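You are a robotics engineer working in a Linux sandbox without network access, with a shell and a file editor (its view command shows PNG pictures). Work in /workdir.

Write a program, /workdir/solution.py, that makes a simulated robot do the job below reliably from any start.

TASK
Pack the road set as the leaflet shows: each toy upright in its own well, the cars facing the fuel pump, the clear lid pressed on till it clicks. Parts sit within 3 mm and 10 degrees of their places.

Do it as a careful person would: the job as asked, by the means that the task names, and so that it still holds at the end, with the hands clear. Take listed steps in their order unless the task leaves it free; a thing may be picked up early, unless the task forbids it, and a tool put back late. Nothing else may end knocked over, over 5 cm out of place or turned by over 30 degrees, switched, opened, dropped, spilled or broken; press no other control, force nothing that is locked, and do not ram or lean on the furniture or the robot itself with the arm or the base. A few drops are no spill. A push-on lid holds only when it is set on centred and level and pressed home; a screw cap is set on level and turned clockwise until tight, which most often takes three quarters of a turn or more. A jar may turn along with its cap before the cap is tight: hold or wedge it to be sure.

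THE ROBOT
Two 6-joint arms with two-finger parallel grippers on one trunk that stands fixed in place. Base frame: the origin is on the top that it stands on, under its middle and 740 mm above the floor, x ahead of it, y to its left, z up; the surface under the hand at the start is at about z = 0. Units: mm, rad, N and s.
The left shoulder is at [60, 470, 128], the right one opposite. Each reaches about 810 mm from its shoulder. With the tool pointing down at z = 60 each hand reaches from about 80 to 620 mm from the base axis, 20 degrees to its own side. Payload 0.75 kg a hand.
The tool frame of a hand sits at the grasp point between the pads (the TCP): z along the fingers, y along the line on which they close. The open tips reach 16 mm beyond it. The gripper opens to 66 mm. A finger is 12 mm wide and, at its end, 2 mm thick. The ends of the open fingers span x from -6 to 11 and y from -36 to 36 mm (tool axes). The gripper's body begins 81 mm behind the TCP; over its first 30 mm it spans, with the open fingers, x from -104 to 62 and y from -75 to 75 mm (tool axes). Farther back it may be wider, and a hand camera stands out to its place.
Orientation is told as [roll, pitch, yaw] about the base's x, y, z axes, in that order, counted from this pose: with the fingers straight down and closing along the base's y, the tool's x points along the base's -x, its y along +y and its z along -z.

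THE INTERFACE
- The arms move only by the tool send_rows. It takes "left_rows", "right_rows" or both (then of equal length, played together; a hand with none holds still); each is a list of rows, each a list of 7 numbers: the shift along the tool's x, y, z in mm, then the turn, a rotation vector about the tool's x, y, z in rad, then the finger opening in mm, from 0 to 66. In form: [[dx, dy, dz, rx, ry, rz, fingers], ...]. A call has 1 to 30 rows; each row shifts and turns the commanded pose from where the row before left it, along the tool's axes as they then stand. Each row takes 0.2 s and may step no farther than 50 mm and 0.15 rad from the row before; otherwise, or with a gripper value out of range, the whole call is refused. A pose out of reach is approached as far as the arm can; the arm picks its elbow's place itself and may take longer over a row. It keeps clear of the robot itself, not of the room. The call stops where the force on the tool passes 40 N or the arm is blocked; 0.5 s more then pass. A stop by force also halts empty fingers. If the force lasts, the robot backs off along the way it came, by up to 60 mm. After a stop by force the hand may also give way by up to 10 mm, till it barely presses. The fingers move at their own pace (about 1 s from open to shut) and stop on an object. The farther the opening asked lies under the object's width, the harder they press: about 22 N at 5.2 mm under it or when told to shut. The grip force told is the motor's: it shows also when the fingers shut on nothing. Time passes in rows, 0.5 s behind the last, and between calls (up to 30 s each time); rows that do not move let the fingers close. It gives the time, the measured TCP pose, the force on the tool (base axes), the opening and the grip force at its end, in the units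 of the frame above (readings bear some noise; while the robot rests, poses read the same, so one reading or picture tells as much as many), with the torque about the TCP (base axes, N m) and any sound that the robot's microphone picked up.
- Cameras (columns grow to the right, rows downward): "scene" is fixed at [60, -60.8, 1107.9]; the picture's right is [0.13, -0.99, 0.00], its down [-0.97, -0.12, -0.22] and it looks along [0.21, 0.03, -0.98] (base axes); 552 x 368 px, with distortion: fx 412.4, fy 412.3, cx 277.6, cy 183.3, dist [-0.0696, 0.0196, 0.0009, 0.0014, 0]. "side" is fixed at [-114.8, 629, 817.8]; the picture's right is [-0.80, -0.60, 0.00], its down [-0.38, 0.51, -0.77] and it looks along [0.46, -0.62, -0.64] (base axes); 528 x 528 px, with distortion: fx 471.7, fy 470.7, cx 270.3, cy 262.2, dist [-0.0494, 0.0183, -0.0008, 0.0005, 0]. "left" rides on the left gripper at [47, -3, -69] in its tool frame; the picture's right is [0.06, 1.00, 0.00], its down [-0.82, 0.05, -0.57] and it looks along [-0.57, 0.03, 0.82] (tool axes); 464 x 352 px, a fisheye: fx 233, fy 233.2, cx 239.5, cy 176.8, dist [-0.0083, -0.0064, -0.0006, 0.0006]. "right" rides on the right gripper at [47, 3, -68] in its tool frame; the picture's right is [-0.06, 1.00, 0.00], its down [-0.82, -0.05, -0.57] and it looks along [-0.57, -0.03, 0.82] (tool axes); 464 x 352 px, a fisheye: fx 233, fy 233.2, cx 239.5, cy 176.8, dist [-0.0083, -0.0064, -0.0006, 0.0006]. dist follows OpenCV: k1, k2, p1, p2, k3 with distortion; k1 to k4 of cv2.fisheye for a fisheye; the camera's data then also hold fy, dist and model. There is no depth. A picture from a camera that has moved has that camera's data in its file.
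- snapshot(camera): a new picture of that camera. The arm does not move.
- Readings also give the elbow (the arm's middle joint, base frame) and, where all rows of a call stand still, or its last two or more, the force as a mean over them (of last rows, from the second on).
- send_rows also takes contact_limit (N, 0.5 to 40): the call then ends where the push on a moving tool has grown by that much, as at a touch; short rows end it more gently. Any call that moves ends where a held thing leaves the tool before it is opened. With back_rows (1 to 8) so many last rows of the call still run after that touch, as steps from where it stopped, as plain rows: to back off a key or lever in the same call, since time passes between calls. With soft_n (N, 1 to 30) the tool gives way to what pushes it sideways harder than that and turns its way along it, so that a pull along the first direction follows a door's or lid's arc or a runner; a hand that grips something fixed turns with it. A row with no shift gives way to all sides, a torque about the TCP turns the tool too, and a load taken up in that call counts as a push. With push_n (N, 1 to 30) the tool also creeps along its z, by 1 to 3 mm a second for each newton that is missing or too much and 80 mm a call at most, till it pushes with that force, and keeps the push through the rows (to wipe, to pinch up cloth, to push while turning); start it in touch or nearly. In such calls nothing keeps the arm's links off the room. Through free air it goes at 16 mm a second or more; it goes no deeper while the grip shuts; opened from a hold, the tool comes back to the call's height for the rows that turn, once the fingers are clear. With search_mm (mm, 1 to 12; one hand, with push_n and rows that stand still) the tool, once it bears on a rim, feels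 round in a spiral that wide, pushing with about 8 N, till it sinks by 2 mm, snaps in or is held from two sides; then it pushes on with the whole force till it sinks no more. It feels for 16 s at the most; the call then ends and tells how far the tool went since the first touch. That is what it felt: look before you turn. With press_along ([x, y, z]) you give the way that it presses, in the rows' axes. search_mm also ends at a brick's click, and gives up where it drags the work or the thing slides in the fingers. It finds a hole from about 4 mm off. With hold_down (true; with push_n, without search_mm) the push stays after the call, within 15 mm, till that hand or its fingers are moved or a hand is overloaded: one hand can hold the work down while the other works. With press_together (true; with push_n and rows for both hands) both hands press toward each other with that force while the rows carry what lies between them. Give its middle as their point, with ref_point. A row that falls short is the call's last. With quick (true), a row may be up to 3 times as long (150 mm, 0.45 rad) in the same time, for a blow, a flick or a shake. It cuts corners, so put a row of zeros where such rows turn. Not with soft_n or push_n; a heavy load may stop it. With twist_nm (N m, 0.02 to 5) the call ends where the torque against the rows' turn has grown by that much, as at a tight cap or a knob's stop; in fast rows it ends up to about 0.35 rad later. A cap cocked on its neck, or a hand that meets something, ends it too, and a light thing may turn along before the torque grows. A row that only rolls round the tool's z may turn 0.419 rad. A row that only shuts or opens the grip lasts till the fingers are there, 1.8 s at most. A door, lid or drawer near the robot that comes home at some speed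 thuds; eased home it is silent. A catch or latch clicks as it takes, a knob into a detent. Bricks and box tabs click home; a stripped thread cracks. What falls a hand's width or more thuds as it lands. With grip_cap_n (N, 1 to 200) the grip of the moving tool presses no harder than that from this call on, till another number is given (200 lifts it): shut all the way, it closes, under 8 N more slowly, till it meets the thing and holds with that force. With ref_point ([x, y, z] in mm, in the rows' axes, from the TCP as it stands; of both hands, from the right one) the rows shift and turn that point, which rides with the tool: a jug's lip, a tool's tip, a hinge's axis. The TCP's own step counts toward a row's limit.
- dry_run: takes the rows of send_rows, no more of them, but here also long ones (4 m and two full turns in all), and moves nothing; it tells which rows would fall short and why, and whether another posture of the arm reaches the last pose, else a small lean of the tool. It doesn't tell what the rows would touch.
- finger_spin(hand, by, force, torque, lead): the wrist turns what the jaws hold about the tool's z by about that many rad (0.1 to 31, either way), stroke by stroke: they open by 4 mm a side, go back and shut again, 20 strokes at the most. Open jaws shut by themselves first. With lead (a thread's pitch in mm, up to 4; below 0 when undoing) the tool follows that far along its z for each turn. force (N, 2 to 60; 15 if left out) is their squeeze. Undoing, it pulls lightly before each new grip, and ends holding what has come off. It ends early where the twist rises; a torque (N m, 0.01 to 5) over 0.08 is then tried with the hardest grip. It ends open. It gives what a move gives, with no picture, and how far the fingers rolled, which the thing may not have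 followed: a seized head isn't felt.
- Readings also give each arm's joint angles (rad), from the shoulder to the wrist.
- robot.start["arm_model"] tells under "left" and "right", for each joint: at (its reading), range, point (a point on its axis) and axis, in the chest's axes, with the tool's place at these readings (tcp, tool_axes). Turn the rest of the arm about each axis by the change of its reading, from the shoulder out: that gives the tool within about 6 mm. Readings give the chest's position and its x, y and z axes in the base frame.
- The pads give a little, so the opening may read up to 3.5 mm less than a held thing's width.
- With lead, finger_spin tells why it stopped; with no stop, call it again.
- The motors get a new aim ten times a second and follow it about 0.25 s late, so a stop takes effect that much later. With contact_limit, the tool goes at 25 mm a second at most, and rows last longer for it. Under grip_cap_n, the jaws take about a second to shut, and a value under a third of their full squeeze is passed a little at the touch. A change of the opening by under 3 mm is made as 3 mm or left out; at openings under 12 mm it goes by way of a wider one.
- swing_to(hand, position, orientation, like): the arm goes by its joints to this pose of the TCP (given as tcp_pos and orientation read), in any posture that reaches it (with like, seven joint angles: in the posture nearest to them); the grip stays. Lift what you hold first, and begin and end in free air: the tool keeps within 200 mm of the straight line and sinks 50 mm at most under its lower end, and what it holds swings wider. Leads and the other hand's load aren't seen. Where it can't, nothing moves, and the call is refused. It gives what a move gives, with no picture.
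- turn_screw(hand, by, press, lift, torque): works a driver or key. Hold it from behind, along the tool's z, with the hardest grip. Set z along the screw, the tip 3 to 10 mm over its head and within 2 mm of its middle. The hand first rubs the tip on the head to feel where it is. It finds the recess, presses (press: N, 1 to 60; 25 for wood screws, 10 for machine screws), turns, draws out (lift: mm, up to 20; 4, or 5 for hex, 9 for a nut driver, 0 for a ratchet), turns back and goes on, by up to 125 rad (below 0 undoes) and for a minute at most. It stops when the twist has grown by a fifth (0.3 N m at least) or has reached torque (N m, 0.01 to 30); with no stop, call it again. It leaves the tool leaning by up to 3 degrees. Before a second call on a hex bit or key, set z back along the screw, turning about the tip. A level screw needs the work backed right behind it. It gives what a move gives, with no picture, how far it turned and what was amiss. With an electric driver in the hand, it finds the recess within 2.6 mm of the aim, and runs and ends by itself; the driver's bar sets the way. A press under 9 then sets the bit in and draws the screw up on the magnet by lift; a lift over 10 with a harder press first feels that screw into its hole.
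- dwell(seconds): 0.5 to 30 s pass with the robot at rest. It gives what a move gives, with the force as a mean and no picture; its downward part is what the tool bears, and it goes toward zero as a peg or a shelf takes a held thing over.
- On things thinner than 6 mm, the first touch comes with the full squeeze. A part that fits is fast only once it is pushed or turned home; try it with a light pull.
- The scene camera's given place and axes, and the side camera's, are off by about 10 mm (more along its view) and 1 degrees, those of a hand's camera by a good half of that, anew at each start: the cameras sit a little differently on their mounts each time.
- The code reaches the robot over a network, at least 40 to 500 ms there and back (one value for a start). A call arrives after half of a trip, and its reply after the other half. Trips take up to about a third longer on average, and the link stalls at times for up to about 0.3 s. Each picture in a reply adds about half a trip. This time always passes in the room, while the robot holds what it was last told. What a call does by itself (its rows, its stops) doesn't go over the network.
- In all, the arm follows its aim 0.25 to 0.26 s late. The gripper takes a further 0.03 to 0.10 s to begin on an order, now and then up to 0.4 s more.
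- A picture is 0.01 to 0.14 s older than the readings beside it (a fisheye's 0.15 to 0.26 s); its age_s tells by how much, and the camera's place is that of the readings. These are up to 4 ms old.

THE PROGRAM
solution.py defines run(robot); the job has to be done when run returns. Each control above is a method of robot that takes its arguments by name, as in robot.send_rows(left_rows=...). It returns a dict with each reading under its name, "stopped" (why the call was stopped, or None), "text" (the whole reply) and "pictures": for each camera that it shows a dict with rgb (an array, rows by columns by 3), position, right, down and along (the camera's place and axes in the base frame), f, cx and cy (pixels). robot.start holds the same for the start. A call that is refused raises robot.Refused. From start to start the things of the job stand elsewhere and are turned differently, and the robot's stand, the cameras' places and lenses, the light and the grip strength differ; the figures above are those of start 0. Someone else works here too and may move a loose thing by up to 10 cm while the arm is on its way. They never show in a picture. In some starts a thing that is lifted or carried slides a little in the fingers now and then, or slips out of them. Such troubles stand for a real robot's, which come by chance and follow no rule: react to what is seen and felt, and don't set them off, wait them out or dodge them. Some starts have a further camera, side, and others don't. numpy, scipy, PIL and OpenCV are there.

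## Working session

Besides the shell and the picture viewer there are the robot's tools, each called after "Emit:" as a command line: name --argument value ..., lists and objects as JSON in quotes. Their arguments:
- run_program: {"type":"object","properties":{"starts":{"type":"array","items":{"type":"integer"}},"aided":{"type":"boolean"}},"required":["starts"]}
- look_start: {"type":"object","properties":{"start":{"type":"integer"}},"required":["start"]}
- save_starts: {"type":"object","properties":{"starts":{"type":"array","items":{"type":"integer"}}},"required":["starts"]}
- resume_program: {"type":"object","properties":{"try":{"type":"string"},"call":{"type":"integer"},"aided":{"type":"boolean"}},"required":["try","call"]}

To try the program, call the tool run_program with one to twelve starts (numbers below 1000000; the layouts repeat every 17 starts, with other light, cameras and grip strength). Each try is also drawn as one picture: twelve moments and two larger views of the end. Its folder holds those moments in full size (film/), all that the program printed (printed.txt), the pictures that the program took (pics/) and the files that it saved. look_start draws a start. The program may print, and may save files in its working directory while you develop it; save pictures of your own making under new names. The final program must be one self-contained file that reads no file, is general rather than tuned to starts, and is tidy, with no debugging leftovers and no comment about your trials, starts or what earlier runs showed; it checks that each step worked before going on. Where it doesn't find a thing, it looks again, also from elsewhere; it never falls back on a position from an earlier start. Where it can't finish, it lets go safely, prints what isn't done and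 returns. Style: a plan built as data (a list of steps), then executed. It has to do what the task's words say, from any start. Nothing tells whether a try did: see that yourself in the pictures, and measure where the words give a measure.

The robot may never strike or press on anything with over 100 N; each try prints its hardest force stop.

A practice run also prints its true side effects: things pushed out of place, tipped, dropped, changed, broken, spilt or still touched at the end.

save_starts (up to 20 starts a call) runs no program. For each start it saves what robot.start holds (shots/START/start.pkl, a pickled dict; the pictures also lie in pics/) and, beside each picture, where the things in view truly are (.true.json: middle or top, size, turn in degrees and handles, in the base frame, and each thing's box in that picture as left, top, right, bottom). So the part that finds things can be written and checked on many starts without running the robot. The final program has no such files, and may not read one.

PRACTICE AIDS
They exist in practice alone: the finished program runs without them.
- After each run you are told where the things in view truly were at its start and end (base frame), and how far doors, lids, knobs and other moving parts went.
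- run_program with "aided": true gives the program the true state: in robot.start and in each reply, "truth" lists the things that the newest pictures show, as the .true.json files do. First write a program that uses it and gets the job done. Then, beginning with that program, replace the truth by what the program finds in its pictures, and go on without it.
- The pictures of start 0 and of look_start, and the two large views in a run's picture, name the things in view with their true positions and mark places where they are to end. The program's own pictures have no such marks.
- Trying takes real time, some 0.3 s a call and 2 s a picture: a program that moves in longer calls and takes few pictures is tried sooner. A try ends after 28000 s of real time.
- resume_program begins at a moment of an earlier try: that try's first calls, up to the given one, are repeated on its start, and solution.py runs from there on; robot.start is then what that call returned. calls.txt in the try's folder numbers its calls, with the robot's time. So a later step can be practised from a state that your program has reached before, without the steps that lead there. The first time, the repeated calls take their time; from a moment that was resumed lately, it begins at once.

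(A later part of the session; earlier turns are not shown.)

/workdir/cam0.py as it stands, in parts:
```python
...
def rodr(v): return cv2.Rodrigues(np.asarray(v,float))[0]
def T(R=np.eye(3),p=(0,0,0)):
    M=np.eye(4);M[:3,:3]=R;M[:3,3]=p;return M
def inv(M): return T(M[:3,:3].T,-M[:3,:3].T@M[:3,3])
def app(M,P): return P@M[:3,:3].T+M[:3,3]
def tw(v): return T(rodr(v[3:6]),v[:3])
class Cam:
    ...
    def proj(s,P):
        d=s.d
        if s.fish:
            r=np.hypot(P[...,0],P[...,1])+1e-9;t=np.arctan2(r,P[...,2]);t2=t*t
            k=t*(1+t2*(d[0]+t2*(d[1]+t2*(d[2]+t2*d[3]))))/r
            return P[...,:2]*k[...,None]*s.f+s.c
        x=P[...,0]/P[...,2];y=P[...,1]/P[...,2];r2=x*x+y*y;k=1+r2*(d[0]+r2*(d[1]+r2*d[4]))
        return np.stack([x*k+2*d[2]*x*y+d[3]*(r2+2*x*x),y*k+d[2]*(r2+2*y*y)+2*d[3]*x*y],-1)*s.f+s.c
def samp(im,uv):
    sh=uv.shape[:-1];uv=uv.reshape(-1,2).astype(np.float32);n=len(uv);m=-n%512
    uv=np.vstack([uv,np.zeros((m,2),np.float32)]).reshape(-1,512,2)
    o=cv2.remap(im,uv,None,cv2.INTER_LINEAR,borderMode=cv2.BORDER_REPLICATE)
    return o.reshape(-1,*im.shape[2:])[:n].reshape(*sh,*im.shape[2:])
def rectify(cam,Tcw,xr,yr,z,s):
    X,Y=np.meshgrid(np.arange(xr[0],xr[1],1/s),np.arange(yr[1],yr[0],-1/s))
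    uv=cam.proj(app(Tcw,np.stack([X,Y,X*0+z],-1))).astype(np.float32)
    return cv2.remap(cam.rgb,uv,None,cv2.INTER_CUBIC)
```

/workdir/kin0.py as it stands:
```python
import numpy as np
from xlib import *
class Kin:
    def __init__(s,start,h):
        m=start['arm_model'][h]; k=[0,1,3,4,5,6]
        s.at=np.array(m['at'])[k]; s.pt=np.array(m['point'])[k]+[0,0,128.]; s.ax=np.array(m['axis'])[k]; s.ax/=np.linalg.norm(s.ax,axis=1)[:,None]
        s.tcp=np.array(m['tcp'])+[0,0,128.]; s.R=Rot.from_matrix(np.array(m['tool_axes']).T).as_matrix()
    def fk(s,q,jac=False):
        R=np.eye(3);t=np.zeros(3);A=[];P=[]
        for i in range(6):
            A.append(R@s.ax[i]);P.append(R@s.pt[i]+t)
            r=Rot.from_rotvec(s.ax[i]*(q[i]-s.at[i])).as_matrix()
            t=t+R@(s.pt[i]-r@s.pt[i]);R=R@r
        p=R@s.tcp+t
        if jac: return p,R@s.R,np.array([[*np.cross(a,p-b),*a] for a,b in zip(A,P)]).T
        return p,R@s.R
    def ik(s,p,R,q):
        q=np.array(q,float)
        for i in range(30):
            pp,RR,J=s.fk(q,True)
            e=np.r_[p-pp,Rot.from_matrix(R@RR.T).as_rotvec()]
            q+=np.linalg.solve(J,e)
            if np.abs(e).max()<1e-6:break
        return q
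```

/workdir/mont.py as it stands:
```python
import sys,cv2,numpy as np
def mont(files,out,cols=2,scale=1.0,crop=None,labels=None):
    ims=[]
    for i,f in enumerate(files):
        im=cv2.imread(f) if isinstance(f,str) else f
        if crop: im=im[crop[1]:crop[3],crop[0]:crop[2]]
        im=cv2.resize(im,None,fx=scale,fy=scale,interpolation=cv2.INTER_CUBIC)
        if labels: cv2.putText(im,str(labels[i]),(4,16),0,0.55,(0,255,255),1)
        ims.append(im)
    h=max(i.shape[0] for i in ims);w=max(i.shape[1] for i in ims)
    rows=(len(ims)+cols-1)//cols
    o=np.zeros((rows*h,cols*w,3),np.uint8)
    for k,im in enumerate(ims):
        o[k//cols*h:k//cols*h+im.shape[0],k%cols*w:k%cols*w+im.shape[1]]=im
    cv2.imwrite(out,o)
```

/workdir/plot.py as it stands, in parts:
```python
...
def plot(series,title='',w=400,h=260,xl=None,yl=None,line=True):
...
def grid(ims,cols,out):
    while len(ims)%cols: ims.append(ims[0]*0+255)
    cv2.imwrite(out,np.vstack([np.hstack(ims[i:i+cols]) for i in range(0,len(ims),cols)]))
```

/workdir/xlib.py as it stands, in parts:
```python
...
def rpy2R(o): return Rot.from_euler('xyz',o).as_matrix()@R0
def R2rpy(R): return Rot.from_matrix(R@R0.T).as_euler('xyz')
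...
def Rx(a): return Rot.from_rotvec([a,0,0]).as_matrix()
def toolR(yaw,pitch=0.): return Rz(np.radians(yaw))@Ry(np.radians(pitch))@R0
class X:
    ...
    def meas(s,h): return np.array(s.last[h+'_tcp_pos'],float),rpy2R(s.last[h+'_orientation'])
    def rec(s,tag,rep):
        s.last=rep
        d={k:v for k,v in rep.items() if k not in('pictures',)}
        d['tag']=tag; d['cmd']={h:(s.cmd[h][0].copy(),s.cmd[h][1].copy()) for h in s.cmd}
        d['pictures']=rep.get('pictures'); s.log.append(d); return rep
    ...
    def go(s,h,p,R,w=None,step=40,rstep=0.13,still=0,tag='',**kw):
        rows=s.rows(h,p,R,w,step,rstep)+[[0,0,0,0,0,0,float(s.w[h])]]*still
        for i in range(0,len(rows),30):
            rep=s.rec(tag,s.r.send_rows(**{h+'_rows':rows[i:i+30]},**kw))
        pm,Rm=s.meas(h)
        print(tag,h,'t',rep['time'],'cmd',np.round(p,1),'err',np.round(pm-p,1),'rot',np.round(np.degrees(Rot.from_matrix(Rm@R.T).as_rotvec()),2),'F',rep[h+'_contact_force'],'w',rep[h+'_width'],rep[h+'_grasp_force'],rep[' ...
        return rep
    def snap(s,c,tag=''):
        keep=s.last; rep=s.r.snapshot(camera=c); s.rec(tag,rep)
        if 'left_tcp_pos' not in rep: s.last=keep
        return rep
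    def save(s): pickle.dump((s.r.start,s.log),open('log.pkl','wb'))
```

View /workdir/v/a.png

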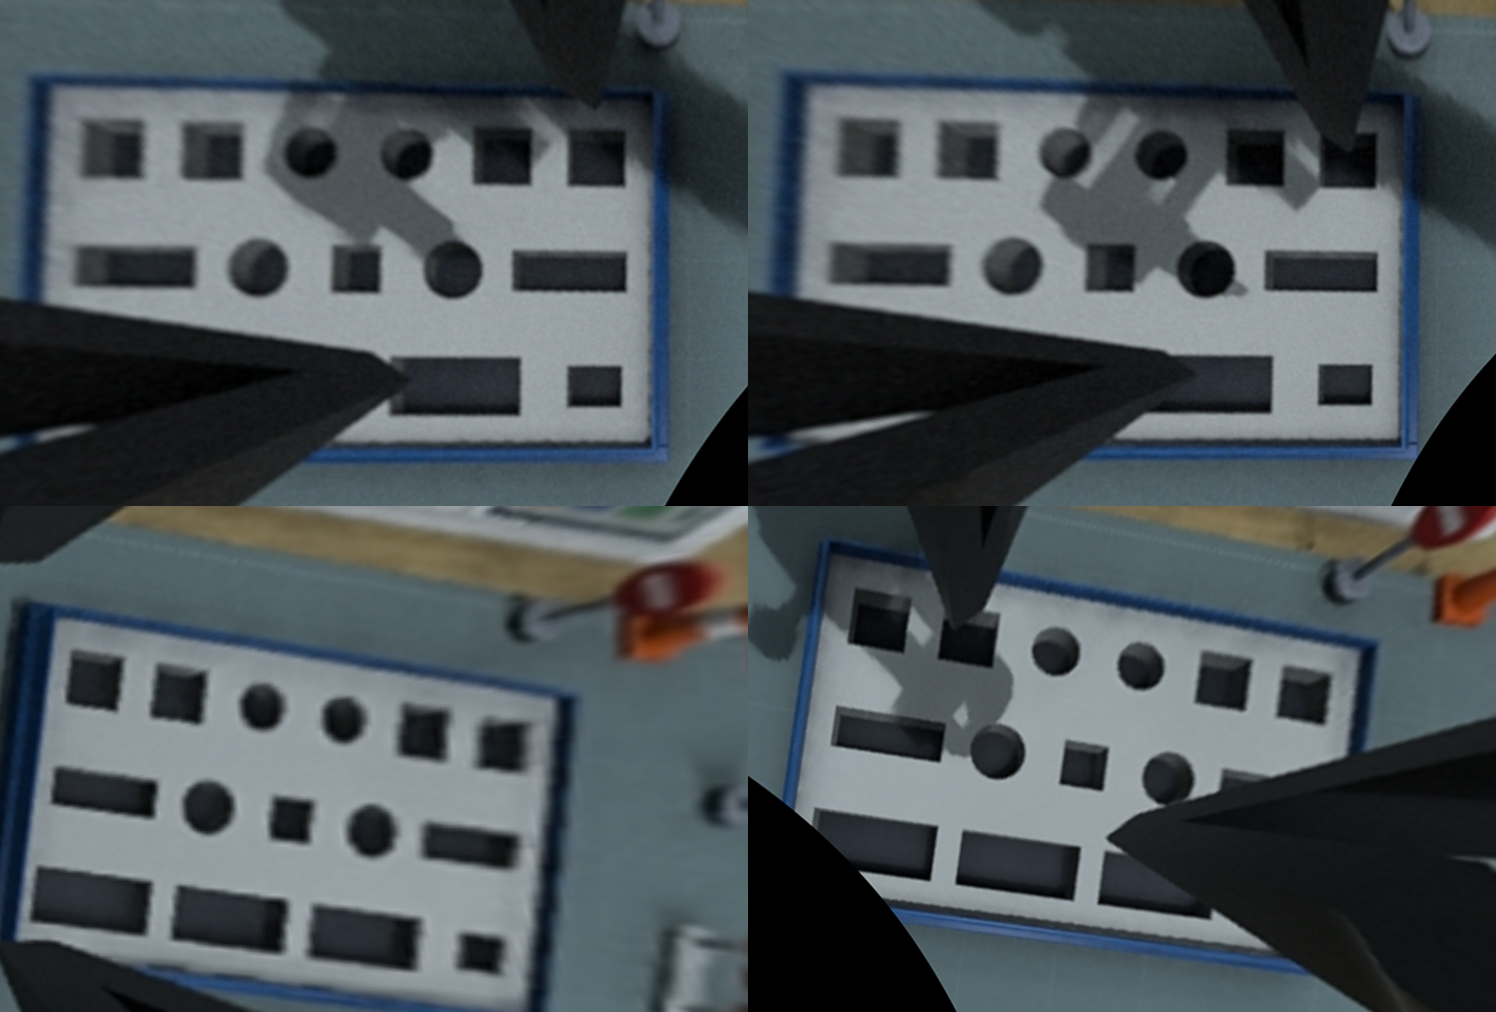

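```bash
cd /workdir; cat > tray0.py <<'E'
from cam0 import *
from scipy.optimize import least_squares
WELLS=[(-110,54,28.4,28.4),(-66,54,28.4,28.4),(-22,54,25,0),(22,54,25,0),(66,54,28.4,28.4),(110,54,28.4,28.4),
(-98,0,54.4,20.4),(-44,0,28,0),(0,0,23.4,23.4),(44,0,28,0),(98,0,54.4,20.4),(-98,-54,60.4,28.4),(-26,-54,60.4,28.4),(46,-54,60.4,28.4),(110,-54,26.4,20.4)]
def outline(W=WELLS,step=2.5):
    P=[];N=[];I=[]
    for k,(x,y,a,b) in enumerate(W):
        if b==0:
            for t in np.arange(0,6.28,2*step/a): n=np.array([np.cos(t),np.sin(t),0]);P.append([x,y,0]+n*a/2);N.append(n);I.append((k,4))
        else:
            for j,(n,h,l) in enumerate((((1,0),a,b),((-1,0),a,b),((0,1),b,a),((0,-1),b,a))):
                n=np.array([*n,0.]);t=np.array([-n[1],n[0],0])
                for u in np.linspace(-l/2+2,l/2-2,int(l/step)): P.append([x,y,0]+n*h/2+t*u);N.append(n);I.append((k,j))
    return np.array(P),np.array(N),np.array(I)
P,N,I=outline()
def measure(cam,M,r,G):
    uv=cam.proj(app(M,P));t=cam.proj(app(M,P+np.cross([0,0,1],N)*.5))-uv;t/=np.linalg.norm(t,axis=1)[:,None]
    n=np.c_[t[:,1],-t[:,0]];o=cam.proj(app(M,P+N*.5))-uv;n*=np.sign((n*o).sum(1))[:,None]
    s=np.arange(-r-1.5,r+1.6,.5)
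    pr=sum(samp(G,uv[:,None]+n[:,None]*s[None,:,None]+k*t[:,None]) for k in(-1,0,1))/3
    g=pr[:,3:]-pr[:,:-3];sm=(s[3:]+s[:-3])/2
    k=np.clip(g.argmax(1),1,g.shape[1]-2);i=np.arange(len(k))
    a,b,c=g[i,k-1],g[i,k],g[i,k+1];d=sm[k]+.5*np.clip((a-c)/(2*(a-2*b+c)-1e-9),-1,1)
    ok=(b>6)&(b>=a)&(b>=c)&(pr.max(1)>55)&(uv[:,0]>5)&(uv[:,0]<G.shape[1]-5)&(uv[:,1]>5)&(uv[:,1]<G.shape[0]-5)
    return uv,n,d,ok,(n*o).sum(1)*2
def fit(cam,M,rs=(6,4,3,2,2)):
    G=cam.rgb.astype(np.float32).mean(2)
    for r in rs:
        uv,n,d,ok,sc=measure(cam,M,r,G);tg=uv+n*d[:,None]
        f=lambda v:((cam.proj(app(M@tw(v*[1,1,1,.01,.01,.01]),P[ok]))-tg[ok])*n[ok]).sum(1)
        o=least_squares(f,np.zeros(6),loss='cauchy',f_scale=r/6);M=M@tw(o.x*[1,1,1,.01,.01,.01])
    uv,n,d,ok,sc=measure(cam,M,2,G)
    return M,d,ok,sc
def coarse(cam,M,span=60,angs=np.arange(-14,15,2)):
    best=None
    tm=np.ones((170,280),np.float32)
    for x,y,a,b in WELLS:
        if b==0: cv2.circle(tm,(int(x+140),int(85-y)),int(a/2),0,-1)
        else: cv2.rectangle(tm,(int(x+140-a/2),int(85-y-b/2)),(int(x+140+a/2),int(85-y+b/2)),0,-1)
    tm=cv2.resize(tm,None,fx=.5,fy=.5,interpolation=cv2.INTER_AREA);tm-=cv2.GaussianBlur(tm,(0,0),5)
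    for dz in(-15,0,15):
      for a in angs:
        Ma=M@tw([0,0,dz,0,0,np.radians(a)])
        o=np.log(rectify(cam,Ma,(-140-span,140+span),(-85-span,85+span),0,.5).astype(np.float32).mean(2)+15);o-=cv2.GaussianBlur(o,(0,0),5)
        r=cv2.matchTemplate(o,tm,cv2.TM_CCORR);j,i=np.unravel_index(r.argmax(),r.shape)
        if best is None or r.max()>best[0]: best=(r.max(),Ma@tw([i*2-span,span-j*2,0,0,0,0]))
    return best[1]
E
cat > an3.py <<'E'
from tray0 import *
np.set_printoptions(suppress=True,linewidth=160,precision=2)
st,log=pickle.load(open('runs/003_start0/log.pkl','rb'))
pics=[list(d['pictures'].values())[0] for d in log if d.get('pictures')]
Tt=T(rodr([0,0,np.radians(-91)]),[355,66,31])
D=[];out=[]
for k in(2,3,4,5,6,15):
    c=Cam(pics[k]);M0=inv(c.T)@Tt;M,d,ok,sc=fit(c,coarse(c,M0),(8,6,4,3,2,2))
    E=c.T@M@inv(Tt)
    print(k,ok.sum(),np.median(abs(d[ok])),'tray seen at',(c.T@M)[:3,3]-Tt[:3,3],np.degrees(Rot.from_matrix(E[:3,:3]).as_rotvec()))
    D.append(np.where(ok&(sc>1.1),d/sc,np.nan))
    if k in(4,5):
        im=cv2.resize(c.rgb[...,::-1],None,fx=2,fy=2,interpolation=cv2.INTER_CUBIC)
        for p,o in zip(c.proj(app(M,P)),ok):
            if o: cv2.circle(im,tuple(np.round((p*2+.5)*16).astype(int)),10,(0,255,0),-1,cv2.LINE_AA,4)
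        out.append(im)
cv2.imwrite('v/a.png',np.hstack(out))
D=np.array(D)
import warnings;warnings.simplefilter('ignore')
for k,w in enumerate(WELLS): print(w,np.array([np.nanmedian(D[:,(I[:,0]==k)&(I[:,1]==j)]) for j in((4,) if w[3]==0 else range(4))]))
E
python3 an3.py
```

```text
2 561 0.4705903083086014 tray seen at [-5.4  11.52 -4.32] [ 1.94  1.98 -0.19]
3 556 0.49286773800849915 tray seen at [-4.54 10.33 -5.26] [ 1.91  2.01 -0.36]
4 446 0.524616427719593 tray seen at [ 0.83  6.01 -3.96] [ 2.05  2.11 -0.64]
5 657 0.5610732585191727 tray seen at [-7.08  8.27 -3.76] [ 1.97  1.1  -0.58]
6 465 0.5579563975334167 tray seen at [-8.42  0.05 -2.25] [ 2.27  1.45 -0.27]
15 574 0.41806942224502563 tray seen at [  2.03  10.3  -16.12] [ 2.85  0.85 -8.06]
(-110, 54, 28.4, 28.4) [-0.83   nan   nan   nan]
(-66, 54, 28.4, 28.4) [-0.52 -0.47   nan -0.76]
(-22, 54, 25, 0) [-0.16]
(22, 54, 25, 0) [-0.5]
(66, 54, 28.4, 28.4) [-0.27 -0.82   nan -0.27]
(110, 54, 28.4, 28.4) [-0.   -1.06  0.08 -0.92]
(-98, 0, 54.4, 20.4) [-0.55 -0.08 -0.66 -0.18]
(-44, 0, 28, 0) [-0.35]
(0, 0, 23.4, 23.4) [-0.39 -0.73 -0.64 -0.32]
(44, 0, 28, 0) [-0.36]
(98, 0, 54.4, 20.4) [ 0.   -0.75 -0.85 -0.14]
(-98, -54, 60.4, 28.4) [-0.29  0.06 -1.34  0.02]
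(-26, -54, 60.4, 28.4) [-0.17 -0.38 -1.19 -0.07]
(46, -54, 60.4, 28.4) [-0.04 -0.52 -1.05 -0.03]
(110, -54, 26.4, 20.4) [-0.05 -0.83 -1.2  -0.  ]
```

View /workdir/v/a.png

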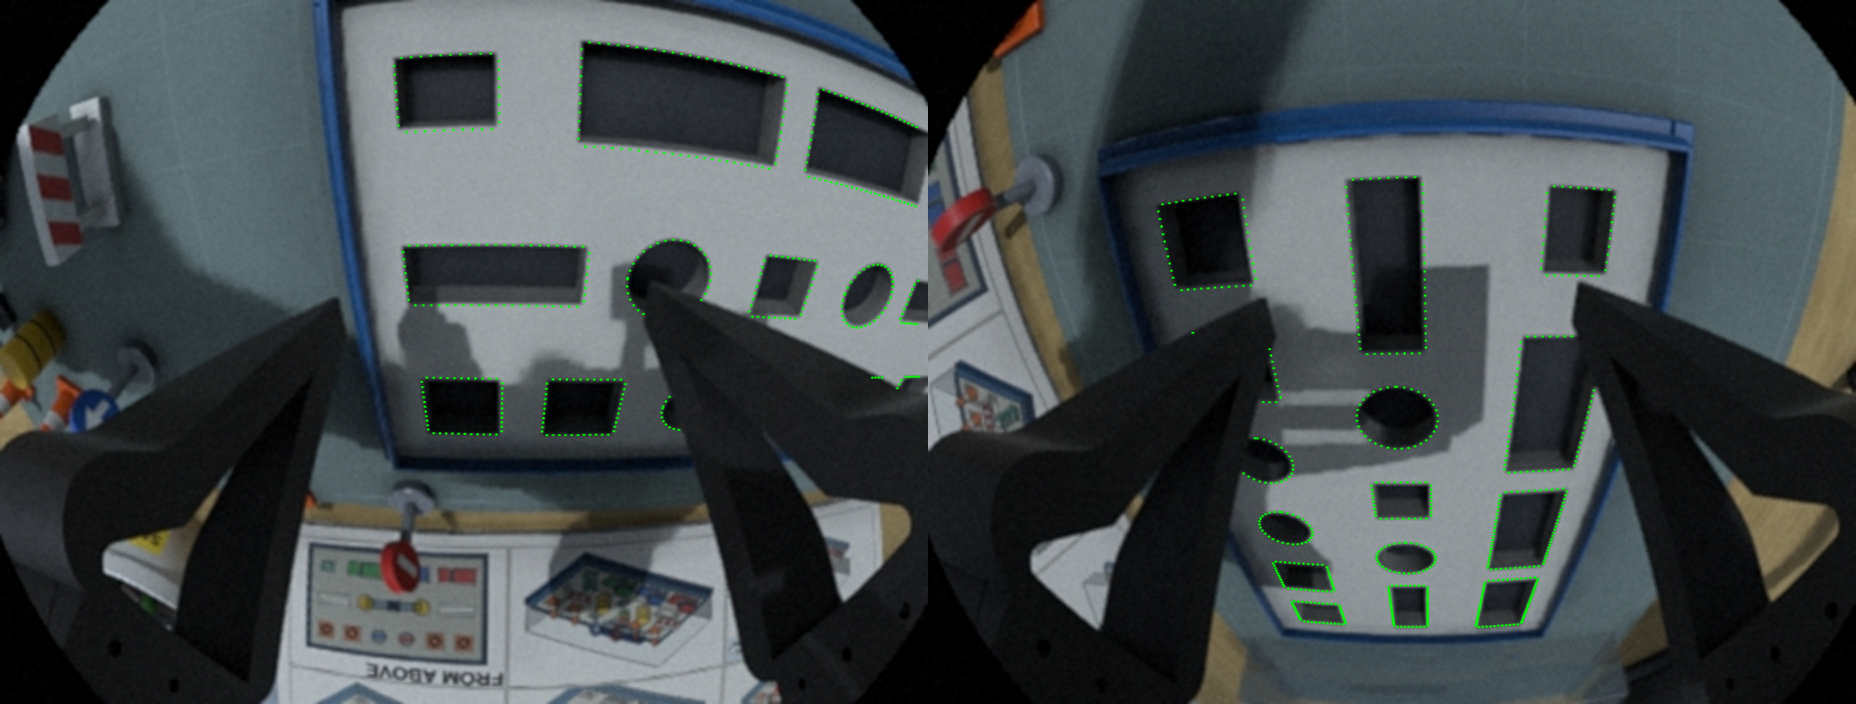

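```bash
cd /workdir; python3 - <<'E'
import re
s=open('tray0.py').read()
s=s.replace('28.4,28.4),(-66,54,28.4,28.4),(-22,54,25,0),(22,54,25,0),(66,54,28.4,28.4),(110,54,28.4,28.4)','27.4,27.4),(-66,54,27.4,27.4),(-22,54,24.3,0),(22,54,24.3,0),(66,54,27.4,27.4),(110,54,27.4,27.4)')
s=s.replace('54.4,20.4','53.5,19.5').replace('28,0)','27.3,0)').replace('23.4,23.4','22.4,22.4').replace('60.4,28.4','59.6,27.3').replace('26.4,20.4','25.5,19.4')
open('tray0.py','w').write(s)
E
cat > an4.py <<'E'
from tray0 import *
from kin0 import *
from plot import *
np.set_printoptions(suppress=True,linewidth=160,precision=1)
S=[[] for j in range(12)]
for s in(1,2,4):
    st,log=pickle.load(open(f'runs/004_start{s}/log.pkl','rb'))
    h='right';K=Kin(st,h);E=[];C=[];X_=[]
    Tt=T(rodr([0,0,np.radians(-90)]),[354,20,31]);corr=None
    for a,d in zip(log,log[1:]):
        if not d.get('pictures'): continue
        c=Cam(d['pictures'][h]);q=np.array(a[h+'_joint angles'])[[0,1,3,4,5,6]]
        Tm=T(rpy2R(a[h+'_orientation']),a[h+'_tcp_pos']);he=inv(Tm)@c.T
        M0=inv(c.T)@Tt
        M,dd,ok,sc=fit(c,coarse(c,M0) if corr is None else M0@corr,(8,6,4,3,2,2));corr=inv(M0)@M
        Tt_=Tt@inv(M)@inv(he)
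        qt=K.ik(Tt_[:3,3],Tt_[:3,:3],q);qc=K.ik(*a['cmd'][h],q)
        if d['tag']=='ramp': E.append(qt-q);C.append(qc);X_.append(np.r_[rodr([0,0,-1.0])@(Tt_[:3,3]-Tm[:3,3]),np.degrees(rodr([0,0,-1.0])@Rot.from_matrix(Tt_[:3,:3]@Tm[:3,:3].T).as_rotvec())])
        else: print(s,'dither',Tt_[:3,3],(qt-q)*1e3,np.median(abs(dd[ok])).round(2))
    E=np.array(E)*1e3;C=np.array(C)*1e3;X_=np.array(X_);print(s,'mean',E.mean(0),X_.mean(0))
    for j in range(6): S[j].append((C[:,j]-C[0,j],E[:,j]-E[:,j].mean()));S[j+6].append((C[:,0]-C[0,0],X_[:,j]-X_[:,j].mean()))
grid([plot(S[j],f'joint{j} true-read' if j<6 else 'rad tan z rx ry rz'.split()[j-6],h=200) for j in range(12)],3,'v/a.png')
E
python3 an4.py
```

```text
1 dither [325.9 -47.6  89. ] [ 23.3 -39.   47.5 -61.4 -21.2  24.2] 0.1
1 dither [325.6 -47.   95.9] [ 23.9 -38.4  44.6 -59.9 -19.8  21.4] 0.1
1 dither [325.3 -48.   90.3] [ 23.9 -38.8  46.2 -61.3 -19.7  22.7] 0.09
1 dither [326.1 -47.5  92.5] [ 24.1 -39.2  44.6 -59.8 -19.3  23.4] 0.1
1 dither [325.7 -47.8  92.1] [ 25.3 -38.1  45.2 -62.1 -18.6  25. ] 0.09
1 dither [326.3 -47.2  93.2] [ 24.7 -40.   46.8 -61.3 -19.7  24.3] 0.1
1 mean [ 24.5 -39.5  46.8 -61.3 -20.7  24.2] [-6.1 -0.   6.5 -3.5 -0.9  0.7]
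2 dither [325.9 -54.7  95.1] [-32.  -28.3   5.5  63.5  50.6 -62.1] 0.09
2 dither [324.6 -53.6 101.5] [-32.6 -28.8   6.6  65.3  51.2 -62.5] 0.1
2 dither [327.6 -52.8  97.9] [-31.3 -27.8   6.6  64.9  50.8 -60.7] 0.09
2 dither [324.6 -52.1  98.3] [-31.2 -27.4   6.3  66.   50.8 -60.9] 0.11
2 dither [326.4 -52.4 100. ] [-33.5 -27.1   5.1  65.7  52.6 -61.2] 0.1
2 dither [325.6 -53.1  97.1] [-32.7 -28.3   6.9  65.4  49.1 -62. ] 0.11
2 mean [-31.7 -28.9   7.5  64.9  50.2 -60.4] [-10.6  -2.9  12.9   3.8   1.5   1.1]
4 dither [324.8 -50.3  86.9] [-37.8 -10.2  10.6  94.2  28.6 -16.9] 0.1
4 dither [325.1 -49.3  92.3] [-38.6  -9.9  10.5  93.8  27.9 -17.9] 0.1
4 dither [324.6 -50.6  86.5] [-38.3 -10.5  11.5  95.3  28.4 -17.7] 0.1
4 dither [324.9 -49.7  89.7] [-39.3 -11.7  10.4  93.9  27.9 -16.6] 0.11
4 dither [326.5 -47.8  90.4] [-37.6 -10.8  11.5  93.6  27.1 -15.5] 0.11
4 dither [324.6 -48.7  91.3] [-38.9 -12.1  11.4  94.4  27.2 -19.2] 0.11
4 mean [-37.7 -11.6  12.   94.3  26.9 -16.8] [-7.5 -0.2  3.5  5.3  1.5 -2.2]
```

View /workdir/v/a.png

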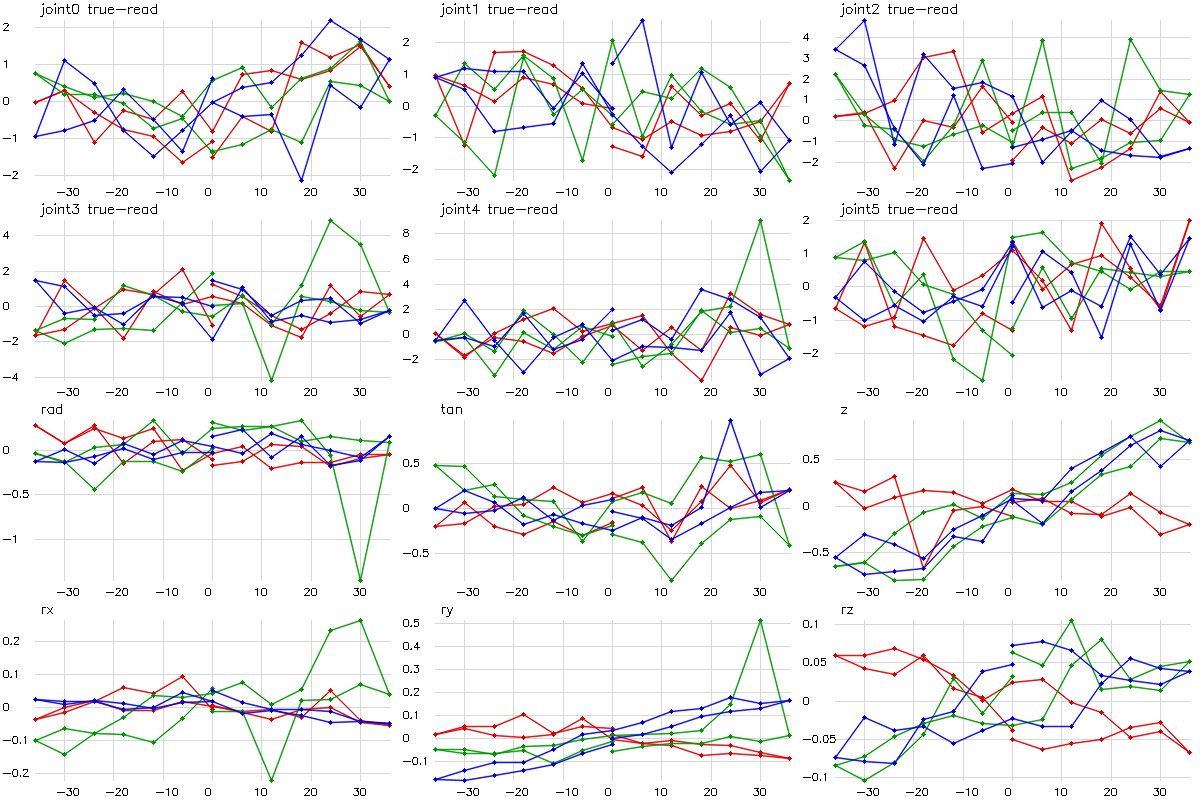

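```bash
cd /workdir
cat > e3.py <<'E'
def run(robot):
    x=X(robot); rng=np.random.default_rng(int(robot.start['right_tcp_pos'][0]*10))
    def swing(h,p,R,tag='swing'):
        x.cmd[h]=(np.array(p,float),R)
        try: x.rec(tag,robot.swing_to(hand=h,position=list(map(float,p)),orientation=list(map(float,R2rpy(R))))); return True
        except robot.Refused as e: print('refused',h,np.round(p)); return False
    try:
        for h,sg,n in(('right',-1,18),('left',1,14)):
            sh=np.array([60,sg*470.]); k=0
            while k<n:
                lo=(k%3==0)
                p=np.array([rng.uniform(170,430),sg*rng.uniform(-40,130 if lo else 380),rng.uniform(95,130) if lo else rng.uniform(150,260)])
                if h=='left' and p[1]>110: p[2]=rng.uniform(190,260)
                d=np.array([354,20])-p[:2]; az=np.degrees(np.arctan2(d[1],d[0]))+rng.uniform(-50,50)
                pit=-np.clip(np.degrees(np.arctan2(np.linalg.norm(d),p[2]+40))-25+rng.uniform(-15,15),-15,35)
                R=toolR(az,pit)@Rx(rng.uniform(-.25,.25))
                w=p-200*R[:,2]; dd=w-[*sh,128]
                rel=(az-np.degrees(np.arctan2(dd[1],dd[0]))+180)%360-180
                if np.linalg.norm(dd)>590 or abs(rel)>150 or w[0]>440 or np.hypot(w[0],w[1])<190: continue
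                k+=1
                pm=x.meas(h)[0]
                if pm[2]<190: x.go(h,x.cmd[h][0]+[0,0,30]-[0,-sg*30,0],x.cmd[h][1])
                if not swing(h,p+[0,sg*20,50],R): continue
                x.go(h,p,R,still=2,tag='cal'); x.snap(h,'cal')
            swing(h,[300,sg*200,260],toolR(-sg*60))
            swing(h,[340,20+sg*70,170],toolR(-sg*80)); x.go(h,[340,20+sg*70,110],toolR(-sg*80))
            for w in(66,45,26,12,0):
                x.go(h,*x.cmd[h],w=w,still=5,tag='fing'); x.snap(h,'fing')
            x.go(h,[300,sg*200,260],toolR(-sg*60),w=66)
            swing(h,[300,sg*380,260],toolR(0))
        swing('right',[300,-70,230],toolR(0))
        swing('left',[300,200,230],toolR(-90,-70)); swing('left',[300,50,240],toolR(-90,-85))
        for yaw in(0,45,90,180):
            x.go('right',[300,-70,230],toolR(yaw),w=66,still=2,tag='cross'); x.snap('left','cross')
            if yaw==90:
                x.go('right',[300,-70,230],toolR(yaw),w=26,still=5,tag='cross'); x.snap('left','cross')
    finally: x.save()
E
(sed 's/        print(tag,h/        if rep["stopped"]: print(tag,h/' xlib.py; cat e3.py) > solution.py
```

```text
(no output)
```

Emit:
run_program --starts '[1,2,5]'

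```text
start 1: the program ran to its end; ended at 224 s after 155 calls; force stops 0; side effects: none; picture: runs/005_start1/film.png
truly, at the start (base frame, mm): road set base middle [354.0, 20.0, 20.0], turned -90.0 degrees; traffic cone middle [496.0, -103.0, 31.0], turned -97.0 degrees; traffic cone middle [328.0, -360.0, 31.0], turned 1.0 degrees; traffic cone middle [466.0, -445.0, 27.0], turned -129.0 degrees; traffic cone middle [454.0, -384.0, 31.0], turned -75.0 degrees; stop sign middle [442.0, -164.0, 37.0], turned -63.0 degrees; arrow sign middle [423.0, -316.0, 37.0], turned 153.0 degrees; road barrier middle [339.0, -194.0, 28.0], turned 77.0 degrees; toy drum middle [300.0, -458.0, 13.0], turned -5.0 degrees; road barrier middle [304.0, -295.0, 28.0], turned -84.0 degrees; toy drum middle [395.0, -235.0, 28.0], turned -21.0 degrees; traffic light middle [357.0, -322.0, 39.0], turned 163.0 degrees; little red car middle [169.0, -335.0, 21.0], turned -61.0 degrees; little blue car middle [204.0, -89.0, 24.0], turned -22.0 degrees; little green car middle [186.0, -34.0, 24.0], turned -5.0 degrees; fuel pump middle [253.0, -331.0, 37.0], turned 168.0 degrees
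truly, at the end (base frame, mm): road set base middle [354.0, 20.0, 20.0], turned -90.0 degrees; traffic cone middle [496.0, -103.0, 31.0], turned -97.0 degrees; traffic cone middle [328.0, -360.0, 31.0], turned 1.0 degrees; traffic cone middle [466.0, -445.0, 27.0], turned -129.0 degrees; traffic cone middle [454.0, -384.0, 31.0], turned -75.0 degrees; stop sign middle [442.0, -164.0, 37.0], turned -63.0 degrees; arrow sign middle [423.0, -316.0, 37.0], turned 153.0 degrees; road barrier middle [339.0, -194.0, 28.0], turned 77.0 degrees; toy drum middle [300.0, -458.0, 13.0], turned -5.0 degrees; road barrier middle [304.0, -295.0, 28.0], turned -84.0 degrees; toy drum middle [395.0, -235.0, 28.0], turned -21.0 degrees; traffic light middle [357.0, -322.0, 39.0], turned 163.0 degrees; little red car middle [169.0, -335.0, 21.0], turned -61.0 degrees; little blue car middle [204.0, -89.0, 24.0], turned -22.0 degrees; little green car middle [186.0, -34.0, 24.0], turned -5.0 degrees; fuel pump middle [253.0, -331.0, 37.0], turned 168.0 degrees

start 2: the program ran to its end; ended at 188 s after 156 calls; force stops 0; side effects: none; picture: runs/005_start2/film.png
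truly, at the start (base frame, mm): road set base middle [354.0, 20.0, 20.0], turned -90.0 degrees; traffic cone middle [485.0, 36.0, 31.0], turned -22.0 degrees; traffic cone middle [481.0, -321.0, 31.0], turned -172.0 degrees; traffic cone middle [377.0, -325.0, 31.0], turned 8.0 degrees; traffic cone middle [348.0, -428.0, 31.0], turned 79.0 degrees; stop sign middle [378.0, -200.0, 37.0], turned -120.0 degrees; arrow sign middle [490.0, -372.0, 37.0], turned -16.0 degrees; road barrier middle [484.0, -102.0, 28.0], turned -120.0 degrees; toy drum middle [493.0, -263.0, 28.0], turned -1.0 degrees; road barrier middle [350.0, -375.0, 28.0], turned -3.0 degrees; toy drum middle [425.0, -383.0, 28.0], turned 99.0 degrees; traffic light middle [343.0, -281.0, 39.0], turned -180.0 degrees; little red car middle [207.0, -332.0, 24.0], turned 4.0 degrees; little blue car middle [216.0, -96.0, 24.0], turned -170.0 degrees; little green car middle [110.0, 54.0, 15.0], turned 90.0 degrees; fuel pump middle [226.0, -222.0, 37.0], turned 87.0 degrees
truly, at the end (base frame, mm): road set base middle [365.0, -8.0, 20.0], turned -89.0 degrees; traffic cone middle [485.0, 36.0, 31.0], turned -22.0 degrees; traffic cone middle [481.0, -321.0, 31.0], turned -172.0 degrees; traffic cone middle [377.0, -325.0, 31.0], turned 8.0 degrees; traffic cone middle [348.0, -428.0, 31.0], turned 79.0 degrees; stop sign middle [378.0, -200.0, 37.0], turned -120.0 degrees; arrow sign middle [490.0, -372.0, 37.0], turned -16.0 degrees; road barrier middle [484.0, -102.0, 28.0], turned -120.0 degrees; toy drum middle [493.0, -263.0, 28.0], turned -1.0 degrees; road barrier middle [350.0, -375.0, 28.0], turned -3.0 degrees; toy drum middle [425.0, -383.0, 28.0], turned 99.0 degrees; traffic light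 middle [343.0, -281.0, 39.0], turned -180.0 degrees; little red car middle [207.0, -332.0, 24.0], turned 4.0 degrees; little blue car middle [216.0, -96.0, 24.0], turned -170.0 degrees; little green car middle [110.0, 54.0, 15.0], turned 90.0 degrees; fuel pump middle [226.0, -222.0, 37.0], turned 87.0 degrees

start 5: the program ran to its end; ended at 220 s after 154 calls; force stops 0; side effects: none; picture: runs/005_start5/film.png
truly, at the start (base frame, mm): road set base middle [354.0, 20.0, 20.0], turned -90.0 degrees; traffic cone middle [486.0, -67.0, 31.0], turned 19.0 degrees; traffic cone middle [454.0, -248.0, 31.0], turned -93.0 degrees; traffic cone middle [454.0, -316.0, 31.0], turned -84.0 degrees; traffic cone middle [467.0, -422.0, 31.0], turned 69.0 degrees; stop sign middle [347.0, -159.0, 37.0], turned 43.0 degrees; arrow sign middle [359.0, -347.0, 37.0], turned -81.0 degrees; road barrier middle [482.0, 25.0, 28.0], turned -91.0 degrees; toy drum middle [379.0, -294.0, 28.0], turned -118.0 degrees; road barrier middle [462.0, -364.0, 28.0], turned 173.0 degrees; toy drum middle [390.0, -414.0, 28.0], turned 49.0 degrees; traffic light middle [335.0, -391.0, 39.0], turned 128.0 degrees; little red car middle [106.0, -215.0, 15.0], turned 90.0 degrees; little blue car middle [189.0, -422.0, 24.0], turned -122.0 degrees; little green car middle [91.0, 62.0, 15.0], turned 129.0 degrees; fuel pump middle [185.0, -270.0, 37.0], turned -31.0 degrees
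truly, at the end (base frame, mm): road set base middle [354.0, 20.0, 20.0], turned -90.0 degrees; traffic cone middle [486.0, -67.0, 31.0], turned 19.0 degrees; traffic cone middle [454.0, -248.0, 31.0], turned -93.0 degrees; traffic cone middle [454.0, -316.0, 31.0], turned -84.0 degrees; traffic cone middle [467.0, -422.0, 31.0], turned 69.0 degrees; stop sign middle [347.0, -159.0, 37.0], turned 43.0 degrees; arrow sign middle [359.0, -347.0, 37.0], turned -81.0 degrees; road barrier middle [482.0, 25.0, 28.0], turned -91.0 degrees; toy drum middle [379.0, -294.0, 28.0], turned -118.0 degrees; road barrier middle [462.0, -364.0, 28.0], turned 173.0 degrees; toy drum middle [390.0, -414.0, 28.0], turned 49.0 degrees; traffic light middle [335.0, -391.0, 39.0], turned 128.0 degrees; little red car middle [106.0, -215.0, 15.0], turned 90.0 degrees; little blue car middle [189.0, -422.0, 24.0], turned -122.0 degrees; little green car middle [91.0, 62.0, 15.0], turned 129.0 degrees; fuel pump middle [185.0, -270.0, 37.0], turned -31.0 degrees
```

```bash
cd /workdir; cat > an5.py <<'E'
from tray0 import *
from kin0 import *
np.set_printoptions(suppress=True,linewidth=160,precision=1)
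D={}
for s in(1,2,5):
    st,log=pickle.load(open(f'runs/005_start{s}/log.pkl','rb'))
    Tt=T(rodr([0,0,np.radians(-90)]),[354,20,31])
    for k,(a,d) in enumerate(zip(log,log[1:])):
        if not d.get('pictures') or d['tag']=='cross': continue
        h=list(d['pictures'])[0];K=Kin(st,h)
        c=Cam(d['pictures'][h]);q=np.array(a[h+'_joint angles'])[[0,1,3,4,5,6]]
        Tm=T(rpy2R(a[h+'_orientation']),a[h+'_tcp_pos']);he=inv(Tm)@c.T
        M,dd,ok,sc=fit(c,coarse(c,inv(c.T)@Tt,80),(10,8,6,4,3,2,2))
        good=(ok&(abs(dd)<.4)).sum()
        D.setdefault((s,h),[]).append(dict(q=K.ik(Tm[:3,3],Tm[:3,:3],q),Tm=Tm,he=he,M=M,good=good,n=ok.sum(),k=k+1,tag=d['tag'],w=a[h+'_width']))
    for h in('right','left'): print(s,h,[f"{x['good']}/{x['n']}" for x in D[s,h]],np.mean([x['he'][:3] for x in D[s,h]],0).round(4).tolist(),np.std([x['he'][:3,3] for x in D[s,h]],0))
pickle.dump(D,open('cal5.pkl','wb'))
E
python3 an5.py
python3 - <<'E'
from mont import *
import pickle
st,log=pickle.load(open('/workdir/runs/005_start1/log.pkl','rb'))
ims=[np.clip(d['pictures']['left']['rgb'][...,::-1]/255.,0,1)**.6*255 for d in log if d['tag']=='cross' and d.get('pictures')]
mont([i.astype(np.uint8) for i in ims],'v/a.png',3,1.2)
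E
```

```text
1 right ['482/499', '584/613', '557/604', '439/441', '530/545', '566/638', '585/602', '515/569', '533/565', '619/639', '539/610', '616/667', '596/624', '563/621', '540/583', '549/555', '584/597', '623/658', '573/583', '510/518', '426/430', '395/401', '308/319'] [[-0.06, -0.8167, -0.5739, 47.1353], [0.9982, -0.0493, -0.0342, 2.6216], [-0.0003, -0.575, 0.8182, -68.4379]] [0.3 0.2 0.1]
1 left ['512/515', '496/531', '561/668', '568/579', '256/316', '100/278', '557/602', '510/542', '543/665', '489/501', '214/264', '550/577', '440/453', '553/561', '614/649', '564/597', '453/489', '331/356', '266/293'] [[0.0598, -0.8169, -0.5736, 47.4194], [0.9982, 0.049, 0.0344, -3.4089], [-0.0, -0.5746, 0.8184, -68.7072]] [0.4 0.6 0.2]
2 right ['605/611', '583/597', '556/560', '572/577', '466/471', '562/605', '532/539', '592/596', '638/646', '369/381', '619/631', '448/487', '560/571', '598/618', '592/615', '562/578', '632/668', '543/561', '594/597', '563/570', '432/440', '342/347', '337/344'] [[-0.0609, -0.8161, -0.5747, 46.7283], [0.9981, -0.0496, -0.0354, 3.0933], [0.0004, -0.5758, 0.8176, -68.3413]] [0.3 0.3 0.2]
2 left ['489/506', '481/501', '604/615', '604/633', '635/639', '469/501', '616/626', '627/643', '510/536', '499/507', '638/665', '641/668', '480/488', '653/656', '636/646', '565/575', '424/459', '366/377', '222/238'] [[0.0585, -0.8173, -0.5732, 45.9149], [0.9983, 0.0474, 0.0342, -2.415], [-0.0008, -0.5742, 0.8187, -68.6803]] [0.5 0.7 0.3]
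5 right ['478/503', '538/591', '627/646', '518/523', '541/571', '605/630', '509/520', '611/653', '600/610', '613/624', '498/501', '634/651', '556/569', '246/297', '497/561', '501/525', '613/665', '244/290', '635/646', '569/591', '462/477', '345/361', '250/256'] [[-0.0601, -0.8169, -0.5736, 47.0706], [0.9982, -0.049, -0.0348, 2.3276], [0.0003, -0.5746, 0.8184, -68.4066]] [0.4 0.2 0.2]
5 left ['654/667', '504/517', '551/566', '580/592', '632/651', '612/629', '638/661', '493/503', '537/569', '591/595', '503/517', '646/659', '487/494', '665/668', '603/623', '529/546', '432/458', '356/388', '232/251'] [[0.0597, -0.8168, -0.5739, 47.2236], [0.9982, 0.0488, 0.0344, -4.0145], [-0.0001, -0.5749, 0.8182, -68.676]] [0.7 0.2 0.2]
```

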